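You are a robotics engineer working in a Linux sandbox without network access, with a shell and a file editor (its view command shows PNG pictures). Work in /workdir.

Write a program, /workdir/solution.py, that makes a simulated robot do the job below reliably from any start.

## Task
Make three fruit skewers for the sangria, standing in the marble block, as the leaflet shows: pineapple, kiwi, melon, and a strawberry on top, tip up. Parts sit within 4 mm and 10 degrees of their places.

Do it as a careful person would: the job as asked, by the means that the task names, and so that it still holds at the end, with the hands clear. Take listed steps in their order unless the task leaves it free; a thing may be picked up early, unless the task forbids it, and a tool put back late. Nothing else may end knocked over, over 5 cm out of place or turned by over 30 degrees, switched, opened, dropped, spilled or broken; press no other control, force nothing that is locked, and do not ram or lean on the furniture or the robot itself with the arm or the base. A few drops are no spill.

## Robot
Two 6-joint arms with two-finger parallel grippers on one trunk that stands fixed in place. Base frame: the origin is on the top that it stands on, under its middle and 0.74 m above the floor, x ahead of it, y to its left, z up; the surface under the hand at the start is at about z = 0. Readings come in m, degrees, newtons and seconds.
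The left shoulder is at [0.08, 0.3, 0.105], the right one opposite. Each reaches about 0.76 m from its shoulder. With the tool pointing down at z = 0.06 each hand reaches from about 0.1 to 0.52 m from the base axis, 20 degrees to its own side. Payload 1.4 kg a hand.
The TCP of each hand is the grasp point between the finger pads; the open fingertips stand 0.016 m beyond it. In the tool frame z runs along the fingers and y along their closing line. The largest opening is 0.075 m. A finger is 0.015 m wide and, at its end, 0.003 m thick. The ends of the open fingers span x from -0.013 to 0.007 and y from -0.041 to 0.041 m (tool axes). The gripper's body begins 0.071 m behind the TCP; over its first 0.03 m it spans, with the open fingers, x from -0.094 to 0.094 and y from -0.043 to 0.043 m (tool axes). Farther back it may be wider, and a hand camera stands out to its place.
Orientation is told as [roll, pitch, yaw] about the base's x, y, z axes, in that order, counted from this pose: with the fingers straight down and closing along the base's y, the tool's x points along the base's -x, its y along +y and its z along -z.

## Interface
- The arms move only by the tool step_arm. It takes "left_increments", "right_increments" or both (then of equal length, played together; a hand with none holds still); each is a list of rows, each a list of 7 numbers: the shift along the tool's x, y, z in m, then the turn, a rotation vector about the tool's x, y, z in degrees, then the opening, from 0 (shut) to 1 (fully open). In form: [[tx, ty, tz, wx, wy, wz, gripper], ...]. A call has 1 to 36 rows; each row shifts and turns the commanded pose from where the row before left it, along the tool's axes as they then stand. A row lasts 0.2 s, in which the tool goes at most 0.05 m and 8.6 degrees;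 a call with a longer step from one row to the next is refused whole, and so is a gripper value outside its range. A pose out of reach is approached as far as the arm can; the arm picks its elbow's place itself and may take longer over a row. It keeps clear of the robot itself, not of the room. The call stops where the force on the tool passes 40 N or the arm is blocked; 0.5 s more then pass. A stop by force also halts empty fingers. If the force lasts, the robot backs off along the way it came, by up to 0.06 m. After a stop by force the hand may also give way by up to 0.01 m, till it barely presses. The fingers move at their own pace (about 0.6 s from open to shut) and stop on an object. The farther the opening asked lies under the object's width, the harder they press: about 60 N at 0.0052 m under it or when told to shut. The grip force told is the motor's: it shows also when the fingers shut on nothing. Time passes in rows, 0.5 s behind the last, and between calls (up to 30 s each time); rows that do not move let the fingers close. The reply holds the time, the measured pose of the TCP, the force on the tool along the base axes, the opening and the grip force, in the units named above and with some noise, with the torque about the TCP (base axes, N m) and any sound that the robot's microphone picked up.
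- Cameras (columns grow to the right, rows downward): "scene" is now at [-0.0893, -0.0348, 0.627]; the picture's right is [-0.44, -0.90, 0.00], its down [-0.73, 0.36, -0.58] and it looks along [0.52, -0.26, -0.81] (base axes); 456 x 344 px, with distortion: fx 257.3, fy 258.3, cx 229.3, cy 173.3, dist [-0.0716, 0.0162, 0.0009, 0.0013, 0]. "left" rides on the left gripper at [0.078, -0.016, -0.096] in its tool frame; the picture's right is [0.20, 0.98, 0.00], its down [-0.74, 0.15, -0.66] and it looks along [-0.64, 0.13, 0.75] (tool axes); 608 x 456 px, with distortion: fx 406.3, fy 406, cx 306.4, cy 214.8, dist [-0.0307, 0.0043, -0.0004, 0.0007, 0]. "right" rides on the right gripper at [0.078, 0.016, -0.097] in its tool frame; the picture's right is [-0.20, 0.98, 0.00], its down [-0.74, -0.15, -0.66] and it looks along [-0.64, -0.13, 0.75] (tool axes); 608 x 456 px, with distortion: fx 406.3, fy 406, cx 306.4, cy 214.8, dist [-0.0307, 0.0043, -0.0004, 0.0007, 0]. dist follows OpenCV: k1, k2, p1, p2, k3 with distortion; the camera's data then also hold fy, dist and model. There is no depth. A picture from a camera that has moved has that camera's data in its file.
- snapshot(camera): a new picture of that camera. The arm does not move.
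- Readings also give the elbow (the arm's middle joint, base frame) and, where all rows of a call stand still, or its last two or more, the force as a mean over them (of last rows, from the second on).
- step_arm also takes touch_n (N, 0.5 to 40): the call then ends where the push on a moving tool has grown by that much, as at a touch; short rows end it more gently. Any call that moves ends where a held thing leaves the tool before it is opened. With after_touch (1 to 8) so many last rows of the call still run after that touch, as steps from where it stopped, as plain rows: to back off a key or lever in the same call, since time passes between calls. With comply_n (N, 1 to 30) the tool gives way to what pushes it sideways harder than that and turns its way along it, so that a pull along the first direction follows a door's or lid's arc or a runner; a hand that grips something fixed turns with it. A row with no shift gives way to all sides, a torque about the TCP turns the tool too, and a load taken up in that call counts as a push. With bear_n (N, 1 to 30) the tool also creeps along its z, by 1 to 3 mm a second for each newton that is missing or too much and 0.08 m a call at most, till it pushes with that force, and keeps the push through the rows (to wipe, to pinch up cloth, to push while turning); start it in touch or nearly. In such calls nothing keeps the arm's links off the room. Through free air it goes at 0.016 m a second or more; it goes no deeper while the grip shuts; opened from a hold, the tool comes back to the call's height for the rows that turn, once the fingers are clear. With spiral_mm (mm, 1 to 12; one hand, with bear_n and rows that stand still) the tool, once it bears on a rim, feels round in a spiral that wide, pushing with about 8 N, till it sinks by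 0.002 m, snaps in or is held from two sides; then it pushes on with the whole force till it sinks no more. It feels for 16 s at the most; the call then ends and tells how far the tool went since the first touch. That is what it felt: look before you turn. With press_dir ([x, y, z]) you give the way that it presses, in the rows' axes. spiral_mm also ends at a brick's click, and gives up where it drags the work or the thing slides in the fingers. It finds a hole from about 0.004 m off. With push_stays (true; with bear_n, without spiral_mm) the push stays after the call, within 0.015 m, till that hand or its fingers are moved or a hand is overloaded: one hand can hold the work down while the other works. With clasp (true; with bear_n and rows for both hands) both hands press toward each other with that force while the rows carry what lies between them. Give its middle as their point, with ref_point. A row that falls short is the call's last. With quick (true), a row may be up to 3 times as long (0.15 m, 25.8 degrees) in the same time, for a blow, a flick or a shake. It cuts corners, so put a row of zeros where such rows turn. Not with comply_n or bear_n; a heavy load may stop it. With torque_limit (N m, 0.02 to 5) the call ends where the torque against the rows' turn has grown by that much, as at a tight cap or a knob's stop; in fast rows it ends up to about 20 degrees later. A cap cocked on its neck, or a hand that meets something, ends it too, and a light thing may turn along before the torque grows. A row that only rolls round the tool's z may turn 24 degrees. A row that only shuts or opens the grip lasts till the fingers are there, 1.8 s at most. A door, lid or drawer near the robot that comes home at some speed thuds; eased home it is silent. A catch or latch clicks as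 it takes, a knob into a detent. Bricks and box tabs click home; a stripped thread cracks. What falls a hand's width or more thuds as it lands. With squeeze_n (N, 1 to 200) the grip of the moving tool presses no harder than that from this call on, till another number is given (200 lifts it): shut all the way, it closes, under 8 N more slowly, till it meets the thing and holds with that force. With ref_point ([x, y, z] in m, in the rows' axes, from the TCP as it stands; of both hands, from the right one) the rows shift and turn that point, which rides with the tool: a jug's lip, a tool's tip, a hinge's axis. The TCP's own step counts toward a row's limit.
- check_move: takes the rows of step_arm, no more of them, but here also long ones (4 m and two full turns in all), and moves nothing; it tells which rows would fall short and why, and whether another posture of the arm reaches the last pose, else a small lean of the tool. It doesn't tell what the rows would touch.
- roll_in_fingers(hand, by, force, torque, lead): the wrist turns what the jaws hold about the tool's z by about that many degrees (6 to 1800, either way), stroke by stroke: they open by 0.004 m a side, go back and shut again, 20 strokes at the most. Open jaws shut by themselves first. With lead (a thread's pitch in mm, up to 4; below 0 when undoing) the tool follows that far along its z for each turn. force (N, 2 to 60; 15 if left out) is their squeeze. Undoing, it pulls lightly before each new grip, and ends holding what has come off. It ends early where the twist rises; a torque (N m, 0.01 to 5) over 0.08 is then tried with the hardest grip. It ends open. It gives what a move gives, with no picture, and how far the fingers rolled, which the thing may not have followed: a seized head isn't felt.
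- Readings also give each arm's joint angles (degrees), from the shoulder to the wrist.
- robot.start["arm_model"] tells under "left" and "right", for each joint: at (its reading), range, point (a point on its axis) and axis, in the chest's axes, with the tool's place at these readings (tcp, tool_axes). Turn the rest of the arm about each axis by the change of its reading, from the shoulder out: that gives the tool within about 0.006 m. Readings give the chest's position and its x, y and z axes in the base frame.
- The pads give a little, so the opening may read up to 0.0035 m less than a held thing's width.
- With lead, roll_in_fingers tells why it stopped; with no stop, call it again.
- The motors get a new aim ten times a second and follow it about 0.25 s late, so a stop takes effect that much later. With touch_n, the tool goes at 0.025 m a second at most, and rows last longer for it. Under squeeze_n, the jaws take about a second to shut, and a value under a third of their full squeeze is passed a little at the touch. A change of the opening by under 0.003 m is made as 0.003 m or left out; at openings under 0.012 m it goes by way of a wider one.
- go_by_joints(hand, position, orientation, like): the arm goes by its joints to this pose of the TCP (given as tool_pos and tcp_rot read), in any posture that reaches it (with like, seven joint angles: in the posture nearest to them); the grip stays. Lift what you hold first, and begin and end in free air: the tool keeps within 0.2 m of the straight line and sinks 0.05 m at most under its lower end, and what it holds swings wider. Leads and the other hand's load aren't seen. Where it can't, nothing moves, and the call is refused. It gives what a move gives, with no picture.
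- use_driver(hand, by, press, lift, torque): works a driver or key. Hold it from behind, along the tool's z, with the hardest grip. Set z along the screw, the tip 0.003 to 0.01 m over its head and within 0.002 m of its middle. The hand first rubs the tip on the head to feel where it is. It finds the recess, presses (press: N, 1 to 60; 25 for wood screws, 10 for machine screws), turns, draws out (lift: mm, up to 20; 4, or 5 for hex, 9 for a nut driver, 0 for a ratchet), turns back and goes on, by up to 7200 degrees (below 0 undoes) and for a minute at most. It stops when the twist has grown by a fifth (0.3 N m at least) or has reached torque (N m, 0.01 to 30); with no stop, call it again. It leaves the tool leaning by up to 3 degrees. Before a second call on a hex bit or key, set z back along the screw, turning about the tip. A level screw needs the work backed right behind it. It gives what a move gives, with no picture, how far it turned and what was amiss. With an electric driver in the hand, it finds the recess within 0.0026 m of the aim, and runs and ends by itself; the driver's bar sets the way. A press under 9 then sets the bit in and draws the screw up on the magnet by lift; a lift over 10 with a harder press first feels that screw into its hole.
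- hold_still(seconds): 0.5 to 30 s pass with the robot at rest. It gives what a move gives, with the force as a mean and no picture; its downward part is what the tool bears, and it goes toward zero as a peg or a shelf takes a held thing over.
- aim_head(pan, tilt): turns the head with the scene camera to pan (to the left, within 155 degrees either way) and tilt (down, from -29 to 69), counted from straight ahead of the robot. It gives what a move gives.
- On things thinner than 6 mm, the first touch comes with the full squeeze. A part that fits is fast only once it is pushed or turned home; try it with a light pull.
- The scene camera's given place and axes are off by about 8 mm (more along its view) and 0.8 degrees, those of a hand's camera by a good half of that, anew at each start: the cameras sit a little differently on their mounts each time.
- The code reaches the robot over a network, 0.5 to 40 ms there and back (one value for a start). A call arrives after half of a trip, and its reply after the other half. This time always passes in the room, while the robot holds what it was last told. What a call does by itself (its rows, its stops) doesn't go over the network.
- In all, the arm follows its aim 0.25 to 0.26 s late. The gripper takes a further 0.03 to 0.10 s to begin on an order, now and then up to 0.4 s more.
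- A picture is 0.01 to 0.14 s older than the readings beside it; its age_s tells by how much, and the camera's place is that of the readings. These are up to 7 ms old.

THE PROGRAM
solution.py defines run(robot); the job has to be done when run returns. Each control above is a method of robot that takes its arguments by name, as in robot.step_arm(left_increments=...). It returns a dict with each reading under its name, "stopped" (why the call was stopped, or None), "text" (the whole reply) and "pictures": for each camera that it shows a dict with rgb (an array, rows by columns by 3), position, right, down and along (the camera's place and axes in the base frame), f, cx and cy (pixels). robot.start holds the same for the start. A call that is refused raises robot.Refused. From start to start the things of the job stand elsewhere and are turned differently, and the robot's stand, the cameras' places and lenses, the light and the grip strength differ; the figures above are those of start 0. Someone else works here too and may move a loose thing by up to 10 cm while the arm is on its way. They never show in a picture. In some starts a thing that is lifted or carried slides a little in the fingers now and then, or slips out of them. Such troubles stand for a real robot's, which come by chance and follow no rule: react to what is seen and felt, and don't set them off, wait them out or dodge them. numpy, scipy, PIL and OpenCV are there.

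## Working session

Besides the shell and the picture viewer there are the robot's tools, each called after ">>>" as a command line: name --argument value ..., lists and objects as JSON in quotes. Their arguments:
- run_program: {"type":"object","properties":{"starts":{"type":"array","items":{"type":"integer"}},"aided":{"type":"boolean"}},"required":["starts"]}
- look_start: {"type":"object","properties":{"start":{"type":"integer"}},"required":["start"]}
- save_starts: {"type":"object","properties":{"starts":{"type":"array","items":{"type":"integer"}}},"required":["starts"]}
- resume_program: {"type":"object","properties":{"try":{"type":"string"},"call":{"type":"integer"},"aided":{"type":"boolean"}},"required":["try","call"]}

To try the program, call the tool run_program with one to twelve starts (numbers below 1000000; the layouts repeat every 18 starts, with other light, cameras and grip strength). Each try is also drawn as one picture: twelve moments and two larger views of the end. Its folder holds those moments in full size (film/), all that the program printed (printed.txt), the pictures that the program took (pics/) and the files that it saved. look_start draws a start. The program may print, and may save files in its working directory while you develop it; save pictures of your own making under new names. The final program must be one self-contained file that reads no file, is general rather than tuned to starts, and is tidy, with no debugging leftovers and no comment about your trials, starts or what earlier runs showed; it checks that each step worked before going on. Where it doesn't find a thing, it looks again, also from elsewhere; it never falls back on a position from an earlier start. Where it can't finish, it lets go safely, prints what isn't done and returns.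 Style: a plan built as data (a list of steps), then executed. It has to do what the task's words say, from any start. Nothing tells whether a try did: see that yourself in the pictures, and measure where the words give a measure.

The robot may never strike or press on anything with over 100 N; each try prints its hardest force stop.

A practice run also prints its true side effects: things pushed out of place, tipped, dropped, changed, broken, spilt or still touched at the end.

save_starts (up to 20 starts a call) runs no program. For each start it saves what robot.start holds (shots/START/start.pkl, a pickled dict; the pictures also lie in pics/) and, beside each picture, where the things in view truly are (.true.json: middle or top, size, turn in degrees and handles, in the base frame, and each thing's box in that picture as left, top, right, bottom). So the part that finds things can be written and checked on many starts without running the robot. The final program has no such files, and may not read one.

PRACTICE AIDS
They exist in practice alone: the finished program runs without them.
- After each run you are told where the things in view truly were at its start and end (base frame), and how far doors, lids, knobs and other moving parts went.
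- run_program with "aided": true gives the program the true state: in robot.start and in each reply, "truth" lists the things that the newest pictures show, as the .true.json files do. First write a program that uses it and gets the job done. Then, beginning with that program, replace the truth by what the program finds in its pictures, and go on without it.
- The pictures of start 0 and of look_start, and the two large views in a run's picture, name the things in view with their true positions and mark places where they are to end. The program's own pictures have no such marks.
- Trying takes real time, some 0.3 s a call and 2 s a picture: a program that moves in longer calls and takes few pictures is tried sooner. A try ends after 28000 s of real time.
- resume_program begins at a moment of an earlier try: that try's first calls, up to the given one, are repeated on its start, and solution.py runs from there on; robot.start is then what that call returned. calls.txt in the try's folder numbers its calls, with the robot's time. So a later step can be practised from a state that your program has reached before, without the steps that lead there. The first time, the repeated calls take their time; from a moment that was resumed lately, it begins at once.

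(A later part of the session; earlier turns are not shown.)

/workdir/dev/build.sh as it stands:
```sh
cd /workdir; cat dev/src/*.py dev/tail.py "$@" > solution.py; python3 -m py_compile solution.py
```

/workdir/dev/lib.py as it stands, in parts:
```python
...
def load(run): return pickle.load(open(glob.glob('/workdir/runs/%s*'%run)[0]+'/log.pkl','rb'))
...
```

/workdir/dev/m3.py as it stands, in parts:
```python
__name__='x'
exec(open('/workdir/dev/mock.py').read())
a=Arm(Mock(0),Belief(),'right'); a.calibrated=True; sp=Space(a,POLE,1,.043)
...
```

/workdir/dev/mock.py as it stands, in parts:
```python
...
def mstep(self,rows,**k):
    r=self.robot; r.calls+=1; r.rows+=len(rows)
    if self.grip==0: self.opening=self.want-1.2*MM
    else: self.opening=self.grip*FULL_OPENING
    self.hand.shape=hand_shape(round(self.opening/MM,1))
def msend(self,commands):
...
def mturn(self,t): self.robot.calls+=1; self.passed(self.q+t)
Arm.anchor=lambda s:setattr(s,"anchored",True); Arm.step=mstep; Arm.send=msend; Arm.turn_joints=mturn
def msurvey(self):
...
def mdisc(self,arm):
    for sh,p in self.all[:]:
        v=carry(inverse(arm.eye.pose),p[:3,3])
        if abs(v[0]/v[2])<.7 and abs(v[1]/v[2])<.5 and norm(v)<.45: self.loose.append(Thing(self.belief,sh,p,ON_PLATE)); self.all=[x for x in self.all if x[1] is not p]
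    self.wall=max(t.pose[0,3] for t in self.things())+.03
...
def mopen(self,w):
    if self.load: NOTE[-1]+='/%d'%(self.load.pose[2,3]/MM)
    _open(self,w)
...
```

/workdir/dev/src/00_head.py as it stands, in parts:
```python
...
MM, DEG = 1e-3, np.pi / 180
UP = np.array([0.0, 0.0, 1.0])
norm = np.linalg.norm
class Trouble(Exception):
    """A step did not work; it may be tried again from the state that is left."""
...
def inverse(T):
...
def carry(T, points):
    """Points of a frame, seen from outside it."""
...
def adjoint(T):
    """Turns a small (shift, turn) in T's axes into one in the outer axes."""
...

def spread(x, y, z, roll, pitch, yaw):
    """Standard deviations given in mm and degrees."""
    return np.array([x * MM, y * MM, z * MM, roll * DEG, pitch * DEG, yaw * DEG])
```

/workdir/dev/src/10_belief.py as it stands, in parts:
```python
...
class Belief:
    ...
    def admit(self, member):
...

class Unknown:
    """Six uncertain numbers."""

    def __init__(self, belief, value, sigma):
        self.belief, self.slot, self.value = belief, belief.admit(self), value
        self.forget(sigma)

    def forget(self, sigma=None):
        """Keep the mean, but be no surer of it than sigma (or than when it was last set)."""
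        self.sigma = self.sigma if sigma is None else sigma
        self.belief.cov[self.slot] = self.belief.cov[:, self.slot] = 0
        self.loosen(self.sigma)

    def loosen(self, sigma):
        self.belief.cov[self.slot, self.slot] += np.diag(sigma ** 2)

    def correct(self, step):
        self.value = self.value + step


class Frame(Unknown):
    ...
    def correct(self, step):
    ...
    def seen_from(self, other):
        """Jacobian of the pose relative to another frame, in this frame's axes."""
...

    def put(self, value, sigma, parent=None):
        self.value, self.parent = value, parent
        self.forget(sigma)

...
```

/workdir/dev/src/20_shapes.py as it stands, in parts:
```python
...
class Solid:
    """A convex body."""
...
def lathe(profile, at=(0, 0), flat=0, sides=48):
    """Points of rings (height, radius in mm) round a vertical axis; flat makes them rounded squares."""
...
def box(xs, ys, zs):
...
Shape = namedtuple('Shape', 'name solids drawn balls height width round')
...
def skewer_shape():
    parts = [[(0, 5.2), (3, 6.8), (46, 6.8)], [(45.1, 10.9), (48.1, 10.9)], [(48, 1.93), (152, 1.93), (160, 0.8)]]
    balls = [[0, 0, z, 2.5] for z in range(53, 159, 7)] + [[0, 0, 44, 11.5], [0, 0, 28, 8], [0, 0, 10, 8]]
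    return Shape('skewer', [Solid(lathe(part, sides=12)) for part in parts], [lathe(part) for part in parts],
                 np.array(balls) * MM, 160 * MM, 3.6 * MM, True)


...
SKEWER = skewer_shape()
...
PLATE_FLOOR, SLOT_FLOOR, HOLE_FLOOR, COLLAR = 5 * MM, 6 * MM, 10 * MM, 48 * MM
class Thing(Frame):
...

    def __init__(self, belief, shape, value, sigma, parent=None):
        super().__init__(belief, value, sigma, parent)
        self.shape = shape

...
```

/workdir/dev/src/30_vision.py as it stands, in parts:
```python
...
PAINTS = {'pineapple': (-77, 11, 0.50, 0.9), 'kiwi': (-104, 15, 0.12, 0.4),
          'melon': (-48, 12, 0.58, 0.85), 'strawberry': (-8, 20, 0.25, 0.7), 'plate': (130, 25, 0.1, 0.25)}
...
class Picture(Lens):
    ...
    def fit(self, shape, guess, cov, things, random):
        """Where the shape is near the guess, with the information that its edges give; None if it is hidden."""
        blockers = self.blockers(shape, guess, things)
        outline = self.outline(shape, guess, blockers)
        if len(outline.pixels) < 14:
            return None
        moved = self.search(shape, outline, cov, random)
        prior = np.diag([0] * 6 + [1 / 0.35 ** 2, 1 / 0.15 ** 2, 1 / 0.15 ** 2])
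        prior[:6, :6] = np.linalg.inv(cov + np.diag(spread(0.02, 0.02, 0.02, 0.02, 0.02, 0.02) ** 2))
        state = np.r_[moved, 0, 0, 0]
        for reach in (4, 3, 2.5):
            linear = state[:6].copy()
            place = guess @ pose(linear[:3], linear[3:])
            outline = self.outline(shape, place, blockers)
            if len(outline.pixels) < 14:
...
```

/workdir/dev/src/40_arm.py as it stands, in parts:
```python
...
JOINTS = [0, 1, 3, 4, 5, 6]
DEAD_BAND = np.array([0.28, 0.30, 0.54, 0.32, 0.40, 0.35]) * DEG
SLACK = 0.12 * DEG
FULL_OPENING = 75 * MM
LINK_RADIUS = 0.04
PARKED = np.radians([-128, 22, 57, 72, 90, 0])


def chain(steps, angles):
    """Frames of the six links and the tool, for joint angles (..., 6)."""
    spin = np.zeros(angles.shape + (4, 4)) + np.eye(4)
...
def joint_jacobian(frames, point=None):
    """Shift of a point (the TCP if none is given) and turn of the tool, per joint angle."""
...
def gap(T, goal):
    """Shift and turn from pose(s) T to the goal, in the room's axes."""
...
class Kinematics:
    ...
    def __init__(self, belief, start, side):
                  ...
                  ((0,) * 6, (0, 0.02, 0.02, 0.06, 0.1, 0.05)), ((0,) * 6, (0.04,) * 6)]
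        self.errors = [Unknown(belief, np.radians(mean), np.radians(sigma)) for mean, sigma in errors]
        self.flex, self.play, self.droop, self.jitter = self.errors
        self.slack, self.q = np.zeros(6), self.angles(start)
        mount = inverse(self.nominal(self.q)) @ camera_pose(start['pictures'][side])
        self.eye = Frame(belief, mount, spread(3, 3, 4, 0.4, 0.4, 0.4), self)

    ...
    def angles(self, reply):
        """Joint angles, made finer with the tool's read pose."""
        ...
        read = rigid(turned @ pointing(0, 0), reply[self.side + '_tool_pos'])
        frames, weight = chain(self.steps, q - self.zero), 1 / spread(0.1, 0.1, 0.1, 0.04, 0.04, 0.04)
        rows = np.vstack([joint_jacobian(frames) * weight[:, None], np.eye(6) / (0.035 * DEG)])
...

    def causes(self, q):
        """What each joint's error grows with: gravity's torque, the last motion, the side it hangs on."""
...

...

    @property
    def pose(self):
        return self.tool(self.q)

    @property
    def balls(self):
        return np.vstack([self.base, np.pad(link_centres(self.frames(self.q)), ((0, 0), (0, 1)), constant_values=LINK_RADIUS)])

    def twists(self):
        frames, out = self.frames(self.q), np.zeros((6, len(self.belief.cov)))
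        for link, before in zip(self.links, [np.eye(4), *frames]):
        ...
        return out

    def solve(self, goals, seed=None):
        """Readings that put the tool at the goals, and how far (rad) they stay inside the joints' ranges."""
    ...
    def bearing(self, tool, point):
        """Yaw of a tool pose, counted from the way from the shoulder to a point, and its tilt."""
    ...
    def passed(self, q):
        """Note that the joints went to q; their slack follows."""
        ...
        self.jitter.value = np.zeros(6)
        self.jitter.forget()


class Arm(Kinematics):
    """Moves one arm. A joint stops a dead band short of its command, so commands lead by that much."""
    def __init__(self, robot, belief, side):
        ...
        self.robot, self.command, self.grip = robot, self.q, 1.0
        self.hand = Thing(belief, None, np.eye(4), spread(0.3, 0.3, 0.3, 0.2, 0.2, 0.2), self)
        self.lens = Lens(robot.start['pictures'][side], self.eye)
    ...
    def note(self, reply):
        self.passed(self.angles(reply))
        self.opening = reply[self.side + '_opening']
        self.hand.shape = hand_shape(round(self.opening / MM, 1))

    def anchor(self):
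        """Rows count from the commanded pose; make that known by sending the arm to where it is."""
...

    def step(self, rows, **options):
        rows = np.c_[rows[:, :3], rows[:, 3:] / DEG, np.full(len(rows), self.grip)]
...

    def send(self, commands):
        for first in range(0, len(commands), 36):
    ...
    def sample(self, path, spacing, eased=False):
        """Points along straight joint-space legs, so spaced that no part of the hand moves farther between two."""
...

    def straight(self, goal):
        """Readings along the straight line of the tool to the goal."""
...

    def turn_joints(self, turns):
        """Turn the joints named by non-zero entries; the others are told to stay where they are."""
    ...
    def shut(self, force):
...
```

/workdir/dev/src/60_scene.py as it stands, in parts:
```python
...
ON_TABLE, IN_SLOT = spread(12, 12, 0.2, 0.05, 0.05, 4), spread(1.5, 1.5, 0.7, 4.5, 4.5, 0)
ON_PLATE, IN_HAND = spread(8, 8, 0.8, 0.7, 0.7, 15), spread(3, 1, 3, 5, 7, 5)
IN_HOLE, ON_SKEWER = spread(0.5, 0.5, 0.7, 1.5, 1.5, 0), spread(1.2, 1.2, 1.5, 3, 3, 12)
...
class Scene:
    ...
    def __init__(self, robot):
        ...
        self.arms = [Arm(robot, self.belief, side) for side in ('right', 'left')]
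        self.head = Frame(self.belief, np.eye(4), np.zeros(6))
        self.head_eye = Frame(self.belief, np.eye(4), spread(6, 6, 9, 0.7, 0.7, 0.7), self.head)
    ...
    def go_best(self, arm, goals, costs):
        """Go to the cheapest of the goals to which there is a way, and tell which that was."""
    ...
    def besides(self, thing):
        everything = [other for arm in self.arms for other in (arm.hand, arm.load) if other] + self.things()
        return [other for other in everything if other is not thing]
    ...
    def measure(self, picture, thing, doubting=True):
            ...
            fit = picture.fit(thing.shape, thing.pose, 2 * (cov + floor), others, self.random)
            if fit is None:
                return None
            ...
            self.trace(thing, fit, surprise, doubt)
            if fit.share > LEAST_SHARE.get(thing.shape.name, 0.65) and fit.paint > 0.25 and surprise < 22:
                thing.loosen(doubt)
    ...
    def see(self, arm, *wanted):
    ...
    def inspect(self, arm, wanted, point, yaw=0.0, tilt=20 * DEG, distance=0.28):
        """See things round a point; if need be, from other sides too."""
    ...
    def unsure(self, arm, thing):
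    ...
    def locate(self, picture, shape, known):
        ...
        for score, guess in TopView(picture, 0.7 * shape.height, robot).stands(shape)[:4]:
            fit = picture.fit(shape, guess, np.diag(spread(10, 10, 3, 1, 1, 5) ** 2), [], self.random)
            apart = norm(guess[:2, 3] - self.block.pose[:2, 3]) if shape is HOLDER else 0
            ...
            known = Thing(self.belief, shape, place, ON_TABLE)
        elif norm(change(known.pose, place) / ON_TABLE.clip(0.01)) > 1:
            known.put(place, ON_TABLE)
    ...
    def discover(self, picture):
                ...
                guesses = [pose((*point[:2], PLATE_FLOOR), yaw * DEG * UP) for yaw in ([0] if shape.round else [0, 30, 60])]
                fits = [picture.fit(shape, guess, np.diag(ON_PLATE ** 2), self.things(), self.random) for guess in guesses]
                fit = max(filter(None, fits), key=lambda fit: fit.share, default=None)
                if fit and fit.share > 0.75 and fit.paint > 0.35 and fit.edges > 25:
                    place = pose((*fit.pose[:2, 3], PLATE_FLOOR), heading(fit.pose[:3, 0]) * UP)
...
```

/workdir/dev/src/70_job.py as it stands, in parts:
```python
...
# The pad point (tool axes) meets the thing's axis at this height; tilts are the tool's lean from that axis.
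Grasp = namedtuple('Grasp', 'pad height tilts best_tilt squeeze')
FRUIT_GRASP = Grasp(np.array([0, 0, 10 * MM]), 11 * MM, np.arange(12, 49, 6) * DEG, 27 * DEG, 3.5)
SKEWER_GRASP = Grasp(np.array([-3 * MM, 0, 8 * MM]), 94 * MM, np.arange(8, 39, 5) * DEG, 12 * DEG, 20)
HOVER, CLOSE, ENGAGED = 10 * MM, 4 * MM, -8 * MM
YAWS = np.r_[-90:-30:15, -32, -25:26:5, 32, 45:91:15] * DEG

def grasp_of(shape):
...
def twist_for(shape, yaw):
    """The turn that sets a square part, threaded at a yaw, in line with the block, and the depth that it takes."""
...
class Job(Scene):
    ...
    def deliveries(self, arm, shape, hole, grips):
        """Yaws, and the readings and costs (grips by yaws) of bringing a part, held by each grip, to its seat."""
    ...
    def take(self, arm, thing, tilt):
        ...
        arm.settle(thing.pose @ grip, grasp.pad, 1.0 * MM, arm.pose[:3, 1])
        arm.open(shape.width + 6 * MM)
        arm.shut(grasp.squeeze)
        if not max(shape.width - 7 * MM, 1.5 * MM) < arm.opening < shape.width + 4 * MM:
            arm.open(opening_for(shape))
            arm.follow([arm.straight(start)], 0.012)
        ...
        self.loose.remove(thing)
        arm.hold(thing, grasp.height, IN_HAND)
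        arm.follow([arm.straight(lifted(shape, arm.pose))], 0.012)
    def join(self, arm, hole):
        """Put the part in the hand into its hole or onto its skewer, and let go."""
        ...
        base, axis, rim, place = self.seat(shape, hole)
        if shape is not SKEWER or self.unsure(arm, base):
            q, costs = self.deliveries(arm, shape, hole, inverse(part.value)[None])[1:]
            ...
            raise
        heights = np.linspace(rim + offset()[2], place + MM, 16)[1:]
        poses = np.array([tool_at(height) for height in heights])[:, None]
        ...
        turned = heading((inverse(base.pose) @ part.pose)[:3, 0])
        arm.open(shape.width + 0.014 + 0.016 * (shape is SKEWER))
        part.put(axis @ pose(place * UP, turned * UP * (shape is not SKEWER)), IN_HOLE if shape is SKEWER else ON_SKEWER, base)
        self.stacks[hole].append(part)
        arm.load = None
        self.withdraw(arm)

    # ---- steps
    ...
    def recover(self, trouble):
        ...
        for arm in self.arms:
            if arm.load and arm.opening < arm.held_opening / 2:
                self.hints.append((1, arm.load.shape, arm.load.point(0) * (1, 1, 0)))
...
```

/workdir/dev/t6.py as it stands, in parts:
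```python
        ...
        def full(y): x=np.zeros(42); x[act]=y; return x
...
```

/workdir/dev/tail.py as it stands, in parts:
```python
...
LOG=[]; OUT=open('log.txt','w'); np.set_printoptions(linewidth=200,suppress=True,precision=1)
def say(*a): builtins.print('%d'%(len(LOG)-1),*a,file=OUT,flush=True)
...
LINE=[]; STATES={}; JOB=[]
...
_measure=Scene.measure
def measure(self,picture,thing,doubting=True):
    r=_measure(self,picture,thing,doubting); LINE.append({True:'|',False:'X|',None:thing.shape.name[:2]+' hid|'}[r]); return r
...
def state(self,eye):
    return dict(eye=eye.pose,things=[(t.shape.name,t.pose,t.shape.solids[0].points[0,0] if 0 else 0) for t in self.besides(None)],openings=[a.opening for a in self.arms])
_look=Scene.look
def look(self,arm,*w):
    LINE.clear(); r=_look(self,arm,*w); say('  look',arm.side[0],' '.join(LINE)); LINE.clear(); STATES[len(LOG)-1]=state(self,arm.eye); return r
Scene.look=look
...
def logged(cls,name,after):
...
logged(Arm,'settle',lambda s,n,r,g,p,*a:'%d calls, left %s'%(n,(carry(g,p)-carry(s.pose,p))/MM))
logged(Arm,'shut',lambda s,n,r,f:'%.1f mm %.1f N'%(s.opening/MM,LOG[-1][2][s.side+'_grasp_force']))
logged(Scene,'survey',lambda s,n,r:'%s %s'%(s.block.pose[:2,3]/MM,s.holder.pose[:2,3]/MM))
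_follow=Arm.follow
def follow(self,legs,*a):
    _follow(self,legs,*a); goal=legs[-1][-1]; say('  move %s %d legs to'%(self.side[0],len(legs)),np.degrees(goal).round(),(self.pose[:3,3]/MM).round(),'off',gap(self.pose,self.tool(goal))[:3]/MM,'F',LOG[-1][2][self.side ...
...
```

```bash
cd /workdir && cp -r dev/src dev/src_v1 && cat > /tmp/ed.py <<'E'
import sys
def sub(f,a,b,n=1):
    p='/workdir/dev/src/'+[x for x in __import__('os').listdir('/workdir/dev/src') if x.startswith(f)][0]; s=open(p).read()
    assert s.count(a)>=1,('missing',f,a[:70]); assert n==0 or s.count(a)==n,('count',s.count(a),f,a[:70]); open(p,'w').write(s.replace(a,b))
def between(f,a,z,b):
    p='/workdir/dev/src/'+[x for x in __import__('os').listdir('/workdir/dev/src') if x.startswith(f)][0]; s=open(p).read()
    assert s.count(a)==1,('count',s.count(a),f,a[:70]); i=s.index(a); j=s.index(z,i+1) if z else len(s); open(p,'w').write(s[:i]+b+s[j:])
E
cp /tmp/ed.py dev/ed.py; cat > /tmp/e1.py <<'E'
exec(open('/workdir/dev/ed.py').read())
between('00','def spread(',None,'''def spread(x, y, z, roll, pitch, yaw):
    """Covariance of a pose, from standard deviations in mm and degrees."""
    return np.diag([x * MM, y * MM, z * MM, roll * DEG, pitch * DEG, yaw * DEG]) ** 2
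''')
between('10','class Unknown:','    def correct(self, step):\n        self.value = self.value + step','''class Unknown:
    """Six uncertain numbers; doubt is their covariance as long as nothing has been learnt about them."""

    def __init__(self, belief, value, doubt):
        self.belief, self.slot, self.value, self.doubt = belief, belief.admit(self), value, doubt
        self.forget(doubt)

    def forget(self, cov):
        """Keep the mean, but be no surer of it than cov."""
        self.belief.cov[self.slot] = self.belief.cov[:, self.slot] = 0
        self.loosen(cov)

    def loosen(self, cov):
        self.belief.cov[self.slot, self.slot] += cov

''')
sub('10','''value, sigma, parent=None):
        super().__init__(belief, value, sigma)''','''value, doubt, parent=None):
        super().__init__(belief, value, doubt)''')
between('10','    def put(',None,'''    def put(self, value, doubt, parent=None):
        self.value, self.doubt, self.parent = value, doubt, parent
        self.forget(doubt)
''')
sub('20','''shape, value, sigma, parent=None):
        super().__init__(belief, value, sigma, parent)''','''shape, value, doubt, parent=None):
        super().__init__(belief, value, doubt, parent)''')
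sub('20','''    return Shape('skewer', [Solid(lathe(part, sides=12)) for part in parts], [lathe(part) for part in parts],
                 np.array(balls) * MM, 160 * MM, 3.6 * MM, True)''','''    drawn = [lathe(part) for part in parts] + [lathe(parts[1][1:])]
    return Shape('skewer', [Solid(lathe(part, sides=12)) for part in parts], drawn,
                 np.array(balls) * MM, 160 * MM, 3.6 * MM, True)''')
sub('30','cov + np.diag(spread(0.02, 0.02, 0.02, 0.02, 0.02, 0.02) ** 2)','cov + spread(0.02, 0.02, 0.02, 0.02, 0.02, 0.02)')
# arm
sub('40','DEAD_BAND = np.array([0.28, 0.30, 0.54, 0.32, 0.40, 0.35]) * DEG','''DEAD_BAND = np.array([0.27, 0.13, 0.56, 0.42, 0.48, 0.33]) * DEG
BAND_PER_TORQUE = np.array([0, 0.085, 0, 0, 0, 0]) * DEG''')
sub('40','np.radians(mean), np.radians(sigma))','np.radians(mean), np.diag(np.radians(sigma) ** 2))')
sub('40','1 / spread(0.1, 0.1, 0.1, 0.04, 0.04, 0.04)','1 / np.repeat([0.1 * MM, 0.04 * DEG], 3)')
sub('40','self.jitter.forget()','self.jitter.forget(self.jitter.doubt)')
sub('40','''        self.slack, self.q = np.zeros(6), self.angles(start)
''','''        corners = box((-40, 40), (-40, 40), (-35, 35))
        self.upper_arm = Shape('arm', [Solid(np.vstack([corners, corners + self.steps[2, :3, 3]]))], *[None] * 5)
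        self.slack, self.q = np.zeros(6), self.angles(start)
''')
sub('40','''    def twists(self):
        frames''','''    @property
    def limb(self):
        """The upper arm, which may stand in the way of the hand's camera."""
        return Limb(self.upper_arm, self.frames(self.q)[1])

    def twists(self):
        frames''')
sub('40','''PARKED = np.radians([-128, 22, 57, 72, 90, 0])
''','''PARKED = np.radians([-128, 22, 57, 72, 90, 0])
GRIPPED, SLID = spread(0.8, 0.3, 0.6, 1.5, 2.5, 2), spread(3, 0.6, 3, 4, 10, 4)

Limb = namedtuple('Limb', 'shape pose')
''')
sub('40','spread(0.3, 0.3, 0.3, 0.2, 0.2, 0.2), self)','np.zeros((6, 6)), self)')
sub('40',"""        self.opening = reply[self.side + '_opening']
""","""        self.opening, self.squeeze = reply[self.side + '_opening'], reply[self.side + '_grasp_force']
""")
between('40','    def step(self, rows','    def send(','''    def step(self, rows):
        rows = np.c_[rows[:, :3], rows[:, 3:] / DEG, np.full(len(rows), self.grip)]
        reply = self.robot.step_arm(**{self.side + '_increments': rows.tolist()})
        self.note(reply)
        halted = reply['stopped'] or 'out of reach' in reply['text']
        self.anchored &= not halted
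        if self.load and self.squeeze < 0.8:
            raise Trouble(f'the {self.load.shape.name} slipped out of the fingers')
        if halted:
            raise Trouble(f'the {self.side} arm was stopped: {reply["stopped"] or "out of reach"}')

''')
between('40','    def follow(','    def straight(','''    def band(self, q):
        return DEAD_BAND + BAND_PER_TORQUE * abs(self.causes(q)[0])

    def catch_up(self, ways):
        """Joints that were just moving (the given ways) trail by their dead band; that shows where the command lies."""
        drift = self.q + ways * self.band(self.q) - self.command
        self.command = self.command + 0.7 * abs(ways) * drift.clip(-0.5 * DEG, 0.5 * DEG)

    def follow(self, legs, stride=0.033):
        """Move through legs (lists of readings), and all but rest at the end of each."""
        self.anchor()
        commands, command, last, travel = [], self.command, self.q, np.zeros(6)
        for leg in legs:
            path = self.sample([self.q, *leg], stride, eased=True)[0][1:]
            for q, band in zip(path, self.band(path)):
                step = (q - last) * (abs(q - last) > 0.08 * DEG)
                command = np.where(step, q + band * np.sign(step), command)
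                last, travel = last + step, travel * (travel * step >= 0) + step
                commands.append(command)
                self.passed(q)
            commands.append(command)
        slack = self.slack
        self.send(np.array(commands))
        self.slack = slack
        self.catch_up(np.sign(travel) * (abs(travel) > DEG))

''')
between('40','    def turn_joints(',None,'''    def nudge(self, turns):
        """Turn a little the joints that have non-zero entries."""
        self.anchor()
        ways, before = np.sign(turns), self.q
        lacking = (self.band(self.q) - (self.command - self.q) * ways).clip(0)
        backlash = self.play.value * (ways - self.slack) * abs(ways)
        self.send((self.command + turns - backlash + ways * lacking)[None])
        self.catch_up(ways * ((self.q - before) * ways > 0.1 * DEG))

    def settle(self, goal, point, tolerance, free=UP):
        """Bring a point of the tool to where it is at the goal, with few joints; errors along free count less."""
        weight = np.diag([1, 1, 1, 0.012, 0.012, 0.012])
        weight[:3, :3] -= 0.7 * np.outer(free, free)
        for _ in range(8):
            frames = self.frames(self.q)
            error = weight @ gap(frames[6] @ pose(point), goal @ pose(point))
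            if norm(error[:3]) < tolerance:
                break
            rows = weight @ joint_jacobian(frames, carry(frames[6], point))
            used = np.array(list(product((0, 1), repeat=6))[1:])
            parts = rows.T * used[..., None]
            turns = np.linalg.solve(parts @ np.swapaxes(parts, 1, 2) + 2e-5 * np.eye(6), parts @ error[:, None])[..., 0]
            taut = (self.command - self.q) * np.sign(turns) > 0.7 * self.band(self.q)
            scatter = used * np.where(taut, 0.08, 0.16) * DEG * norm(rows, axis=0)
            best = turns[norm(np.c_[turns @ rows.T - error, scatter, 0.0045 * turns], axis=1).argmin()]
            self.nudge(best / max(1, abs(best).max() / (2 * DEG)))

    def open(self, width):
        self.grip = min(width / FULL_OPENING, 1.0)
        self.step(np.zeros((1, 6)))

    def pinch(self, width, force):
        """Close to about a width, no farther than it takes to press with the force; tells whether they do."""
        for less in (0, 0.7 * MM, 1.4 * MM):
            if less:
                self.open(width + 10 * MM)
            self.open(width - less)
            if self.squeeze > force:
                return True
        return False

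    def hold(self, thing, height, pad):
        """Note that the fingers have shut on a thing; they centre the point at this height of its axis."""
        place = inverse(self.pose) @ thing.pose
        place[1, 3] -= carry(place, height * UP)[1]
        about = adjoint(inverse(place) @ pose(pad))
        thing.put(place, about @ SLID @ about.T, self)
        thing.forget(about @ GRIPPED @ about.T)
        self.load = thing
''')
# scene
sub('60','ON_PLATE, IN_HAND = spread(8, 8, 0.8, 0.7, 0.7, 15), spread(3, 1, 3, 5, 7, 5)','ON_PLATE = spread(8, 8, 0.8, 0.7, 0.7, 15)')
sub('60','np.eye(4), np.zeros(6))','np.eye(4), np.zeros((6, 6)))')
sub('60','for other in (arm.hand, arm.load) if other]','for other in (arm.hand, arm.load, arm.limb) if other]')
between('60','    def measure(','            if fit is None:','''    @staticmethod
    def blind_spot(picture, thing):
        """What one picture cannot tell of a thing's pose; fruit gives in a grip, so its size says little there."""
        shape = thing.shape
        ray = carry(inverse(thing.pose), picture.eye.pose[:3, 3]) - min(shape.height / 2, COLLAR) * UP
        cov = np.diag(np.repeat([0.2 * MM, 0.2 * MM / max(shape.height, shape.width)], 3) ** 2)
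        squeezed = isinstance(thing.parent, Arm) and shape.name in PAINTS
        cov[:3, :3] += np.outer(ray, ray) * (0.06 if squeezed else 0.002) ** 2
        if shape is SKEWER:
            across = np.cross(ray, UP) / norm(ray[:2])
            cov[3:, 3:] += np.outer(across, across) * DEG ** 2
        return cov

    def measure(self, picture, thing, doubting=True):
        """Find a thing in a picture and learn from it; doubting allows that it has shifted. None if it is out of sight."""
        others, jacobian, floor = self.besides(thing), thing.seen_from(picture.eye), self.blind_spot(picture, thing)
        for doubt in [share * thing.doubt for share in (0, 0.1, 1)][:3 if doubting else 1]:
            cov = jacobian @ self.belief.cov @ jacobian.T + doubt
            fit = picture.fit(thing.shape, thing.pose, 2 * (cov + floor), others, self.random)
''')
sub('60','np.diag(spread(10, 10, 3, 1, 1, 5) ** 2)','spread(10, 10, 3, 1, 1, 5)')
sub('60','ON_TABLE.clip(0.01))','np.sqrt(ON_TABLE.diagonal()).clip(0.01))')
sub('60','np.diag(ON_PLATE ** 2)','ON_PLATE')
sub('60','fit.paint > 0.25 and','fit.paint > 0.15 and')
sub('60','fit.paint > 0.35 and','fit.paint > 0.25 and')
# job
sub('70',"'pad height tilts best_tilt squeeze')","'pad height tilts best_tilt force')")
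sub('70','27 * DEG, 3.5)','27 * DEG, 1.8)')
sub('70','12 * DEG, 20)','12 * DEG, 8)')
sub('70','''HOVER, CLOSE, ENGAGED = 10 * MM, 4 * MM, -8 * MM
''','''PINCHES = {'skewer': 1.3 * MM, 'pineapple': 27.8 * MM, 'kiwi': 37.4 * MM, 'melon': 27.8 * MM, 'strawberry': 30.2 * MM}
HOVER, CLOSE, ENGAGED = 10 * MM, 4 * MM, -7 * MM
''')
sub('70','''        arm.open(shape.width + 6 * MM)
        arm.shut(grasp.squeeze)
        if not max(shape.width - 7 * MM, 1.5 * MM) < arm.opening < shape.width + 4 * MM:
''','''        if not arm.pinch(PINCHES[shape.name], grasp.force) or arm.opening > shape.width + 3 * MM:
''')
sub('70','arm.hold(thing, grasp.height, IN_HAND)','arm.hold(thing, grasp.height, grasp.pad)')
between('70','        if shape is not SKEWER or self.unsure(arm, base):','        heights = np.linspace','''        if self.unsure(arm, base):
            q, costs = self.deliveries(arm, shape, hole, inverse(part.value)[None])[1:]
            point, tool = carry(base.pose @ axis, 0.05 * UP), arm.tool(q[costs.argmin()])
            self.inspect(arm, [base, part, self.block], point, *arm.bearing(tool, point), 0.27)
        yaws, q, costs = self.deliveries(arm, shape, hole, inverse(part.value)[None])
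        yaw = yaws[self.go_best(arm, q, costs[0])]
        twist, depth = twist_for(shape, yaw)
        ahead = (inverse(base.pose @ axis) @ arm.pose)[:3, 2] * (1, 1, 0)

        def tool_at(height):
            turned = yaw + np.interp(height - rim, (-depth, ENGAGED), (twist, 0))
            return base.pose @ axis @ pose(aim + height * UP, turned * UP) @ inverse(part.value)

        def offset():
            return (inverse(base.pose @ axis) @ part.pose)[:3, 3] - aim - rim * UP

        # The camera judges worst along its line of sight, so a part that does not go on is tried nearer and farther.
        for aim in np.outer((0, 2.8, -2.8, 5.5, -5.5), ahead * MM / norm(ahead)):
            self.see(arm, base, part)
            arm.follow([arm.straight(tool_at(rim + CLOSE))], 0.005)
            for _ in range(4):
                arm.settle(tool_at(rim + CLOSE), part.value[:3, 3], 0.5 * MM)
                self.see(arm, base, part)
                if norm(offset()[:2]) < 1.0 * MM and abs(offset()[2] - CLOSE) < 2.5 * MM:
                    break
            else:
                raise Trouble(f'the {shape.name} does not come to rest over its place')
            above = pose((HOVER - CLOSE) * UP) @ arm.pose
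            arm.follow([arm.straight(tool_at(rim + ENGAGED))], 0.004)
            if not self.look(arm, base, part) and offset()[2] < ENGAGED / 2 and norm((offset() + aim / 2)[:2]) < 4 * MM:
                break
            arm.follow([arm.straight(above)], 0.008)
        else:
            raise Trouble(f'the {shape.name} does not go on')
''')
sub('70','''        arm.open(shape.width + 0.014 + 0.016 * (shape is SKEWER))
''','''        arm.load = None
        arm.open(shape.width + 0.014 + 0.016 * (shape is SKEWER))
''')
sub('70','''        self.stacks[hole].append(part)
        arm.load = None
''','''        self.stacks[hole].append(part)
''')
sub('70','arm.load and arm.opening < arm.held_opening / 2:','arm.load and arm.squeeze < 0.8:')
E
python3 /tmp/e1.py && python3 - <<'E'
s=open('/workdir/dev/tail.py').read()
s=s.replace("logged(Arm,'shut',lambda s,n,r,f:'%.1f mm %.1f N'%(s.opening/MM,LOG[-1][2][s.side+'_grasp_force']))","logged(Arm,'pinch',lambda s,n,r,*a:'%s'%[(round(o[s.side+'_opening']/MM,1),o[s.side+'_grasp_force']) for c,k,o in LOG[-n::2]])")
s=s.replace("for t in self.besides(None)]","for t in self.besides(None) if t.shape.name!='arm']")
s=s.replace("""def look(self,arm,*w):
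    LINE.clear(); r=_look(self,arm,*w); say('  look',arm.side[0],' '.join(LINE));""","""def look(self,arm,*w):
    LINE.clear(); r=_look(self,arm,*w); say('  look',arm.side[0],' '.join(LINE),'' if not arm.load else 'H%s %.0f'%((carry(arm.load.value,grasp_of(arm.load.shape).height*UP)-grasp_of(arm.load.shape).pad)/MM,np.degrees(np.arctan2(arm.load.value[0,2],-arm.load.value[2,2]))));""")
open('/workdir/dev/tail.py','w').write(s)
s=open('/workdir/dev/mock.py').read()
s=s.replace("""    if self.grip==0: self.opening=self.want-1.2*MM
    else: self.opening=self.grip*FULL_OPENING
""","""    self.opening=self.grip*FULL_OPENING; self.squeeze=10
""").replace("Arm.turn_joints=mturn","Arm.nudge=mturn; Arm.catch_up=lambda *a:0").replace("if self.load: NOTE[-1]+='/%d'%(self.load.pose[2,3]/MM)","pass")
open('/workdir/dev/mock.py','w').write(s)
E
python3 dev/mock.py 8 0 3; bash dev/build.sh
```

```text
All three skewers are made.
8 calls 196 pics 84 rows 1839 18s Rsk13 Rsk13 Rsk18 Rpi24 Rpi30 Rpi30 Rki24 Rki24 Rki30 Rme24 Rme30 Rme30 Rst30 Rst24 Rst30
All three skewers are made.
0 calls 195 pics 84 rows 1673 17s Rsk13 Rsk18 Rsk8 Rpi24 Rpi24 Rpi30 Rki24 Rki30 Rki24 Rme24 Rme24 Rme30 Rst24 Rst24 Rst30
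All three skewers are made.
3 calls 218 pics 90 rows 2317 18s Lsk23 Rsk23 Rsk13 Rpi24 Lpi24 Rpi24 Rki24 Rki24 Lki30 Lme24 Lme24 Rme24 Rst30 Rst24 Rst30
```

>>> run_program --starts '[8,0,3,14]' --aided true

```text
start 8: the program ran to its end; ended at 303 s after 230 calls; force stops 0; side effects: sk skewer is still touched; picture: runs/014_start8/film.png
truly, at the start (base frame, m): marble skewer block middle [0.266, -0.315, 0.016], turned -47.0 degrees; skewer middle [0.444, -0.277, 0.086], turned -78.0 degrees; pineapple chunk middle [0.314, -0.057, 0.015], turned 103.0 degrees; kiwi round middle [0.269, -0.511, 0.013], turned 87.0 degrees; melon ball middle [0.465, -0.116, 0.017], turned 69.0 degrees; hulled strawberry middle [0.278, -0.586, 0.021], turned 53.0 degrees; skewer middle [0.454, -0.331, 0.086], turned -77.0 degrees; pineapple chunk middle [0.322, -0.132, 0.015], turned 35.0 degrees; kiwi round middle [0.341, -0.503, 0.013], turned 19.0 degrees; melon ball middle [0.385, -0.049, 0.017], turned 1.0 degrees; hulled strawberry middle [0.349, -0.578, 0.021], turned -15.0 degrees; skewer middle [0.466, -0.385, 0.086], turned -78.0 degrees; pineapple chunk middle [0.198, -0.519, 0.015], turned -32.0 degrees; kiwi round middle [0.457, -0.041, 0.013], turned -50.0 degrees; melon ball middle [0.206, -0.595, 0.017], turned -66.0 degrees; hulled strawberry middle [0.394, -0.124, 0.021], turned -84.0 degrees
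truly, at the end (base frame, m): marble skewer block middle [0.266, -0.315, 0.016], turned -47.0 degrees; skewer middle [0.444, -0.277, 0.086], turned -78.0 degrees; pineapple chunk middle [0.314, -0.057, 0.015], turned 103.0 degrees; kiwi round middle [0.269, -0.511, 0.013], turned 87.0 degrees; melon ball middle [0.465, -0.116, 0.017], turned 69.0 degrees; skewer middle [0.322, -0.372, 0.116], turned -105.0 degrees; pineapple chunk middle [0.322, -0.132, 0.015], turned 35.0 degrees; kiwi round middle [0.341, -0.503, 0.013], turned 19.0 degrees; melon ball middle [0.385, -0.049, 0.017], turned 1.0 degrees; hulled strawberry middle [0.349, -0.578, 0.021], turned -15.0 degrees; skewer middle [0.466, -0.385, 0.086], turned -78.0 degrees; kiwi round middle [0.457, -0.041, 0.013], turned -50.0 degrees; hulled strawberry middle [0.394, -0.124, 0.021], turned -84.0 degrees; drying rack middle [0.455, -0.331, 0.013], turned -78.0 degrees; fruit plate middle [0.274, -0.549, 0.006], turned -83.0 degrees; fruit plate middle [0.39, -0.086, 0.006], turned -84.0 degrees
[79] skewer 1: the skewer does not go on
[106] skewer 1: the block is not where it was thought to be
[140] skewer 1: the block is not where it was thought to be
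[179] skewer 1: the block is not where it was thought to be
[230] skewer 1: the block is not where it was thought to be
[230] Not done: skewer 1

start 0: the program ran to its end; ended at 1093 s after 636 calls; force stops 0; side effects: sk berry broken; picture: runs/014_start0/film.png
truly, at the start (base frame, m): marble skewer block middle [0.341, -0.313, 0.016], turned 100.0 degrees; skewer middle [0.448, -0.267, 0.086], turned -90.0 degrees; pineapple chunk middle [0.192, -0.02, 0.015], turned 92.0 degrees; kiwi round middle [0.349, -0.55, 0.013], turned 97.0 degrees; melon ball middle [0.329, -0.108, 0.017], turned 58.0 degrees; hulled strawberry middle [0.371, -0.623, 0.021], turned 63.0 degrees; skewer middle [0.448, -0.322, 0.086], turned -90.0 degrees; pineapple chunk middle [0.186, -0.096, 0.015], turned 24.0 degrees; kiwi round middle [0.418, -0.529, 0.013], turned 29.0 degrees; melon ball middle [0.264, -0.027, 0.017], turned -10.0 degrees; hulled strawberry middle [0.44, -0.602, 0.021], turned -5.0 degrees; skewer middle [0.448, -0.377, 0.086], turned -90.0 degrees; pineapple chunk middle [0.28, -0.571, 0.015], turned -22.0 degrees; kiwi round middle [0.336, -0.033, 0.013], turned -61.0 degrees; melon ball middle [0.302, -0.643, 0.017], turned -56.0 degrees; hulled strawberry middle [0.257, -0.102, 0.021], turned -95.0 degrees
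truly, at the end (base frame, m): marble skewer block middle [0.341, -0.313, 0.016], turned 100.0 degrees; skewer middle [0.354, -0.387, 0.09], turned -100.0 degrees; pineapple chunk middle [0.354, -0.387, 0.067], turned 9.0 degrees; kiwi round middle [0.34, -0.314, 0.085], turned 137.0 degrees; melon ball middle [0.34, -0.312, 0.104], turned 30.0 degrees; hulled strawberry middle [0.341, -0.313, 0.132], turned 101.0 degrees; skewer middle [0.341, -0.313, 0.09], turned -108.0 degrees; pineapple chunk middle [0.341, -0.313, 0.067], turned 13.0 degrees; kiwi round middle [0.353, -0.387, 0.085], turned 36.0 degrees; melon ball middle [0.355, -0.387, 0.104], turned -82.0 degrees; hulled strawberry middle [0.355, -0.387, 0.132], turned -5.0 degrees; skewer middle [0.328, -0.239, 0.09], turned 44.0 degrees; pineapple chunk middle [0.327, -0.238, 0.067], turned 13.0 degrees; kiwi round middle [0.327, -0.239, 0.085], turned -104.0 degrees; melon ball middle [0.327, -0.24, 0.104], turned 26.0 degrees; hulled strawberry middle [0.256, -0.101, 0.021], turned -96.0 degrees
[222] kiwi 2: the right arm was stopped: stopped in row 1 (right hand): the held thing left the tool; the commanded pose is now the measured one
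[228] kiwi 2: the right arm was stopped: stopped in row 1 (right hand): the held thing left the tool; the commanded pose is now the measured one
[238] kiwi 2: the right arm was stopped: stopped in row 1 (right hand): the held thing left the tool; the commanded pose is now the measured one
[283] kiwi 3: the fingers missed the kiwi
[286] kiwi 3: the kiwi is not where it was thought to be
[298] kiwi 3: the right arm was stopped: stopped in row 1 (right hand): the held thing left the tool; the commanded pose is now the measured one
[331] melon 1: the melon is not where it was thought to be
[344] melon 1: the block is nowhere to be seen
[346] melon 1: the melon is not where it was thought to be
[360] melon 1: the block is nowhere to be seen
[384] melon 2: the right arm was stopped: stopped in row 1 (right hand): the held thing left the tool; the commanded pose is now the measured one
[431] strawberry 1: the right arm was stopped: stopped in row 1 (right hand): the held thing left the tool; the commanded pose is now the measured one
[435] strawberry 1: the strawberry is not where it was thought to be
[462] strawberry 2: the right arm was stopped: stopped in row 1 (right hand): the held thing left the tool; the commanded pose is now the measured one
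[478] strawberry 2: the strawberry is not where it was thought to be
[538] strawberry 3: no strawberry is to be found
[559] strawberry 3: the holder is nowhere to be seen
[581] strawberry 3: no strawberry is to be found
[615] strawberry 3: no strawberry is to be found
[636] strawberry 3: no strawberry is to be found
[636] Not done: strawberry 3

start 3: the program ran to its end; ended at 609 s after 325 calls; force stops 0; side effects: sk kiwi broken; picture: runs/014_start3/film.png
truly, at the start (base frame, m): marble skewer block middle [0.188, -0.065, 0.016], turned 141.0 degrees; skewer middle [0.388, -0.024, 0.086], turned -87.0 degrees; pineapple chunk middle [0.226, 0.298, 0.015], turned 70.0 degrees; kiwi round middle [0.324, -0.26, 0.013], turned 90.0 degrees; melon ball middle [0.319, 0.164, 0.017], turned 36.0 degrees; hulled strawberry middle [0.338, -0.334, 0.021], turned 56.0 degrees; skewer middle [0.392, -0.079, 0.086], turned -87.0 degrees; pineapple chunk middle [0.191, 0.23, 0.015], turned 2.0 degrees; kiwi round middle [0.395, -0.247, 0.013], turned 22.0 degrees; melon ball middle [0.29, 0.265, 0.017], turned -32.0 degrees; hulled strawberry middle [0.409, -0.322, 0.021], turned -12.0 degrees; skewer middle [0.395, -0.133, 0.086], turned -87.0 degrees; pineapple chunk middle [0.253, -0.272, 0.015], turned -29.0 degrees; kiwi round middle [0.354, 0.232, 0.013], turned -83.0 degrees; melon ball middle [0.267, -0.347, 0.017], turned -63.0 degrees; hulled strawberry middle [0.255, 0.197, 0.021], turned -117.0 degrees
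truly, at the end (base frame, m): marble skewer block middle [0.188, -0.065, 0.016], turned 141.0 degrees; skewer middle [0.246, -0.112, 0.09], turned -49.0 degrees; pineapple chunk middle [0.187, -0.064, 0.067], turned -43.0 degrees; kiwi round middle [0.188, -0.065, 0.085], turned 155.0 degrees; melon ball middle [0.319, 0.164, 0.017], turned 36.0 degrees; hulled strawberry middle [0.338, -0.334, 0.021], turned 56.0 degrees; skewer middle [0.188, -0.065, 0.09], turned -98.0 degrees; pineapple chunk middle [0.246, -0.113, 0.068], turned -38.0 degrees; kiwi round middle [0.13, -0.016, 0.085], turned 89.0 degrees; melon ball middle [0.29, 0.265, 0.017], turned -32.0 degrees; hulled strawberry middle [0.409, -0.322, 0.021], turned -12.0 degrees; skewer middle [0.13, -0.017, 0.09], turned -18.0 degrees; kiwi round middle [0.354, 0.233, 0.013], turned -84.0 degrees; melon ball middle [0.267, -0.347, 0.017], turned -63.0 degrees; hulled strawberry middle [0.255, 0.197, 0.021], turned -117.0 degrees; fruit plate middle [0.272, 0.231, 0.006], turned -117.0 degrees
[113] pineapple 1: the right arm was stopped: stopped in row 1 (right hand): the held thing left the tool; the commanded pose is now the measured one
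[194] kiwi 1: the right arm was stopped: stopped in row 1 (right hand): the held thing left the tool; the commanded pose is now the measured one
[203] kiwi 1: the right arm was stopped: stopped in row 15 (right hand): the held thing left the tool; the commanded pose is now the measured one
[221] kiwi 2: the right arm was stopped: stopped in row 1 (right hand): the held thing left the tool; the commanded pose is now the measured one
[228] kiwi 2: the right arm was stopped: stopped in row 1 (right hand): the held thing left the tool; the commanded pose is now the measured one
[235] kiwi 2: the right arm was stopped: stopped in row 1 (right hand): the held thing left the tool; the commanded pose is now the measured one
[267] kiwi 3: the left arm was stopped: stopped in row 1 (left hand): the held thing left the tool; the commanded pose is now the measured one
[271] kiwi 3: the kiwi is not where it was thought to be
[291] kiwi 3: no kiwi is to be found
[312] kiwi 3: no kiwi is to be found
[325] kiwi 3: the kiwi is not where it was thought to be
[325] Not done: kiwi 3

start 14: the program ran to its end; ended at 1124 s after 570 calls; force stops 0; side effects: sk berry broken; sk skewer is still touched; picture: runs/014_start14/film.png
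truly, at the start (base frame, m): marble skewer block middle [0.299, 0.183, 0.016], turned 178.0 degrees; skewer middle [0.487, 0.174, 0.086], turned -96.0 degrees; kiwi round middle [0.37, -0.12, 0.013], turned 89.0 degrees; melon ball middle [0.366, 0.37, 0.017], turned 86.0 degrees; hulled strawberry middle [0.381, -0.196, 0.021], turned 55.0 degrees; skewer middle [0.482, 0.12, 0.086], turned -96.0 degrees; pineapple chunk middle [0.233, 0.314, 0.015], turned 52.0 degrees; kiwi round middle [0.441, -0.11, 0.013], turned 21.0 degrees; hulled strawberry middle [0.452, -0.185, 0.021], turned -13.0 degrees; skewer middle [0.476, 0.065, 0.086], turned -96.0 degrees; pineapple chunk middle [0.298, -0.131, 0.015], turned -30.0 degrees; kiwi round middle [0.336, 0.44, 0.013], turned -33.0 degrees; melon ball middle [0.31, -0.206, 0.017], turned -64.0 degrees; hulled strawberry middle [0.299, 0.342, 0.021], turned -67.0 degrees; fruit plate middle [0.284, 0.377, 0.006], turned -67.0 degrees; fruit plate middle [0.375, -0.158, 0.006], turned -81.0 degrees
truly, at the end (base frame, m): marble skewer block middle [0.299, 0.183, 0.016], turned 178.0 degrees; skewer middle [0.373, 0.174, 0.09], turned -102.0 degrees; pineapple chunk middle [0.226, 0.186, 0.067], turned -5.0 degrees; kiwi round middle [0.299, 0.183, 0.085], turned 96.0 degrees; melon ball middle [0.373, 0.172, 0.104], turned 52.0 degrees; hulled strawberry middle [0.382, -0.195, 0.021], turned 54.0 degrees; skewer middle [0.299, 0.184, 0.09], turned -91.0 degrees; pineapple chunk middle [0.299, 0.184, 0.067], turned -4.0 degrees; kiwi round middle [0.225, 0.185, 0.085], turned 32.0 degrees; melon ball middle [0.226, 0.186, 0.104], turned -106.0 degrees; hulled strawberry middle [0.299, 0.183, 0.132], turned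 -46.0 degrees; skewer middle [0.225, 0.186, 0.09], turned -85.0 degrees; pineapple chunk middle [0.374, 0.176, 0.068], turned 4.0 degrees; kiwi round middle [0.374, 0.174, 0.085], turned -67.0 degrees; melon ball middle [0.299, 0.184, 0.104], turned -19.0 degrees; hulled strawberry middle [0.371, 0.17, 0.132], turned 110.0 degrees
[139] pineapple 3: the left arm was stopped: stopped in row 1 (left hand): the held thing left the tool; the commanded pose is now the measured one
[193] kiwi 2: the left arm was stopped: stopped in row 1 (left hand): the held thing left the tool; the commanded pose is now the measured one
[220] kiwi 3: the left arm was stopped: stopped in row 1 (left hand): the held thing left the tool; the commanded pose is now the measured one
[279] melon 2: the left arm was stopped: stopped in row 1 (left hand): the held thing left the tool; the commanded pose is now the measured one
[289] melon 2: the left arm was stopped: stopped in row 1 (left hand): the held thing left the tool; the commanded pose is now the measured one
[299] melon 2: the left arm was stopped: stopped in row 1 (left hand): the held thing left the tool; the commanded pose is now the measured one
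[382] strawberry 2: the left arm was stopped: stopped in row 1 (left hand): the held thing left the tool; the commanded pose is now the measured one
[386] strawberry 2: the strawberry is not where it was thought to be
[395] strawberry 2: the left arm was stopped: stopped in row 1 (left hand): the held thing left the tool; the commanded pose is now the measured one
[462] strawberry 3: no strawberry is to be found
[478] strawberry 3: the left arm was stopped: out of reach
[513] strawberry 3: no strawberry is to be found
[539] strawberry 3: no strawberry is to be found
[570] strawberry 3: no strawberry is to be found
[570] Not done: strawberry 3
```

```bash
cd /workdir; tail -qn1 runs/014*/log.txt
```

```text
636 cpu 158.204508731 real 1472.2957129478455
570 cpu 131.085188881 real 1382.9090955257416
325 cpu 69.896917973 real 749.0980837345123
230 cpu 42.839509791 real 466.06170129776
```

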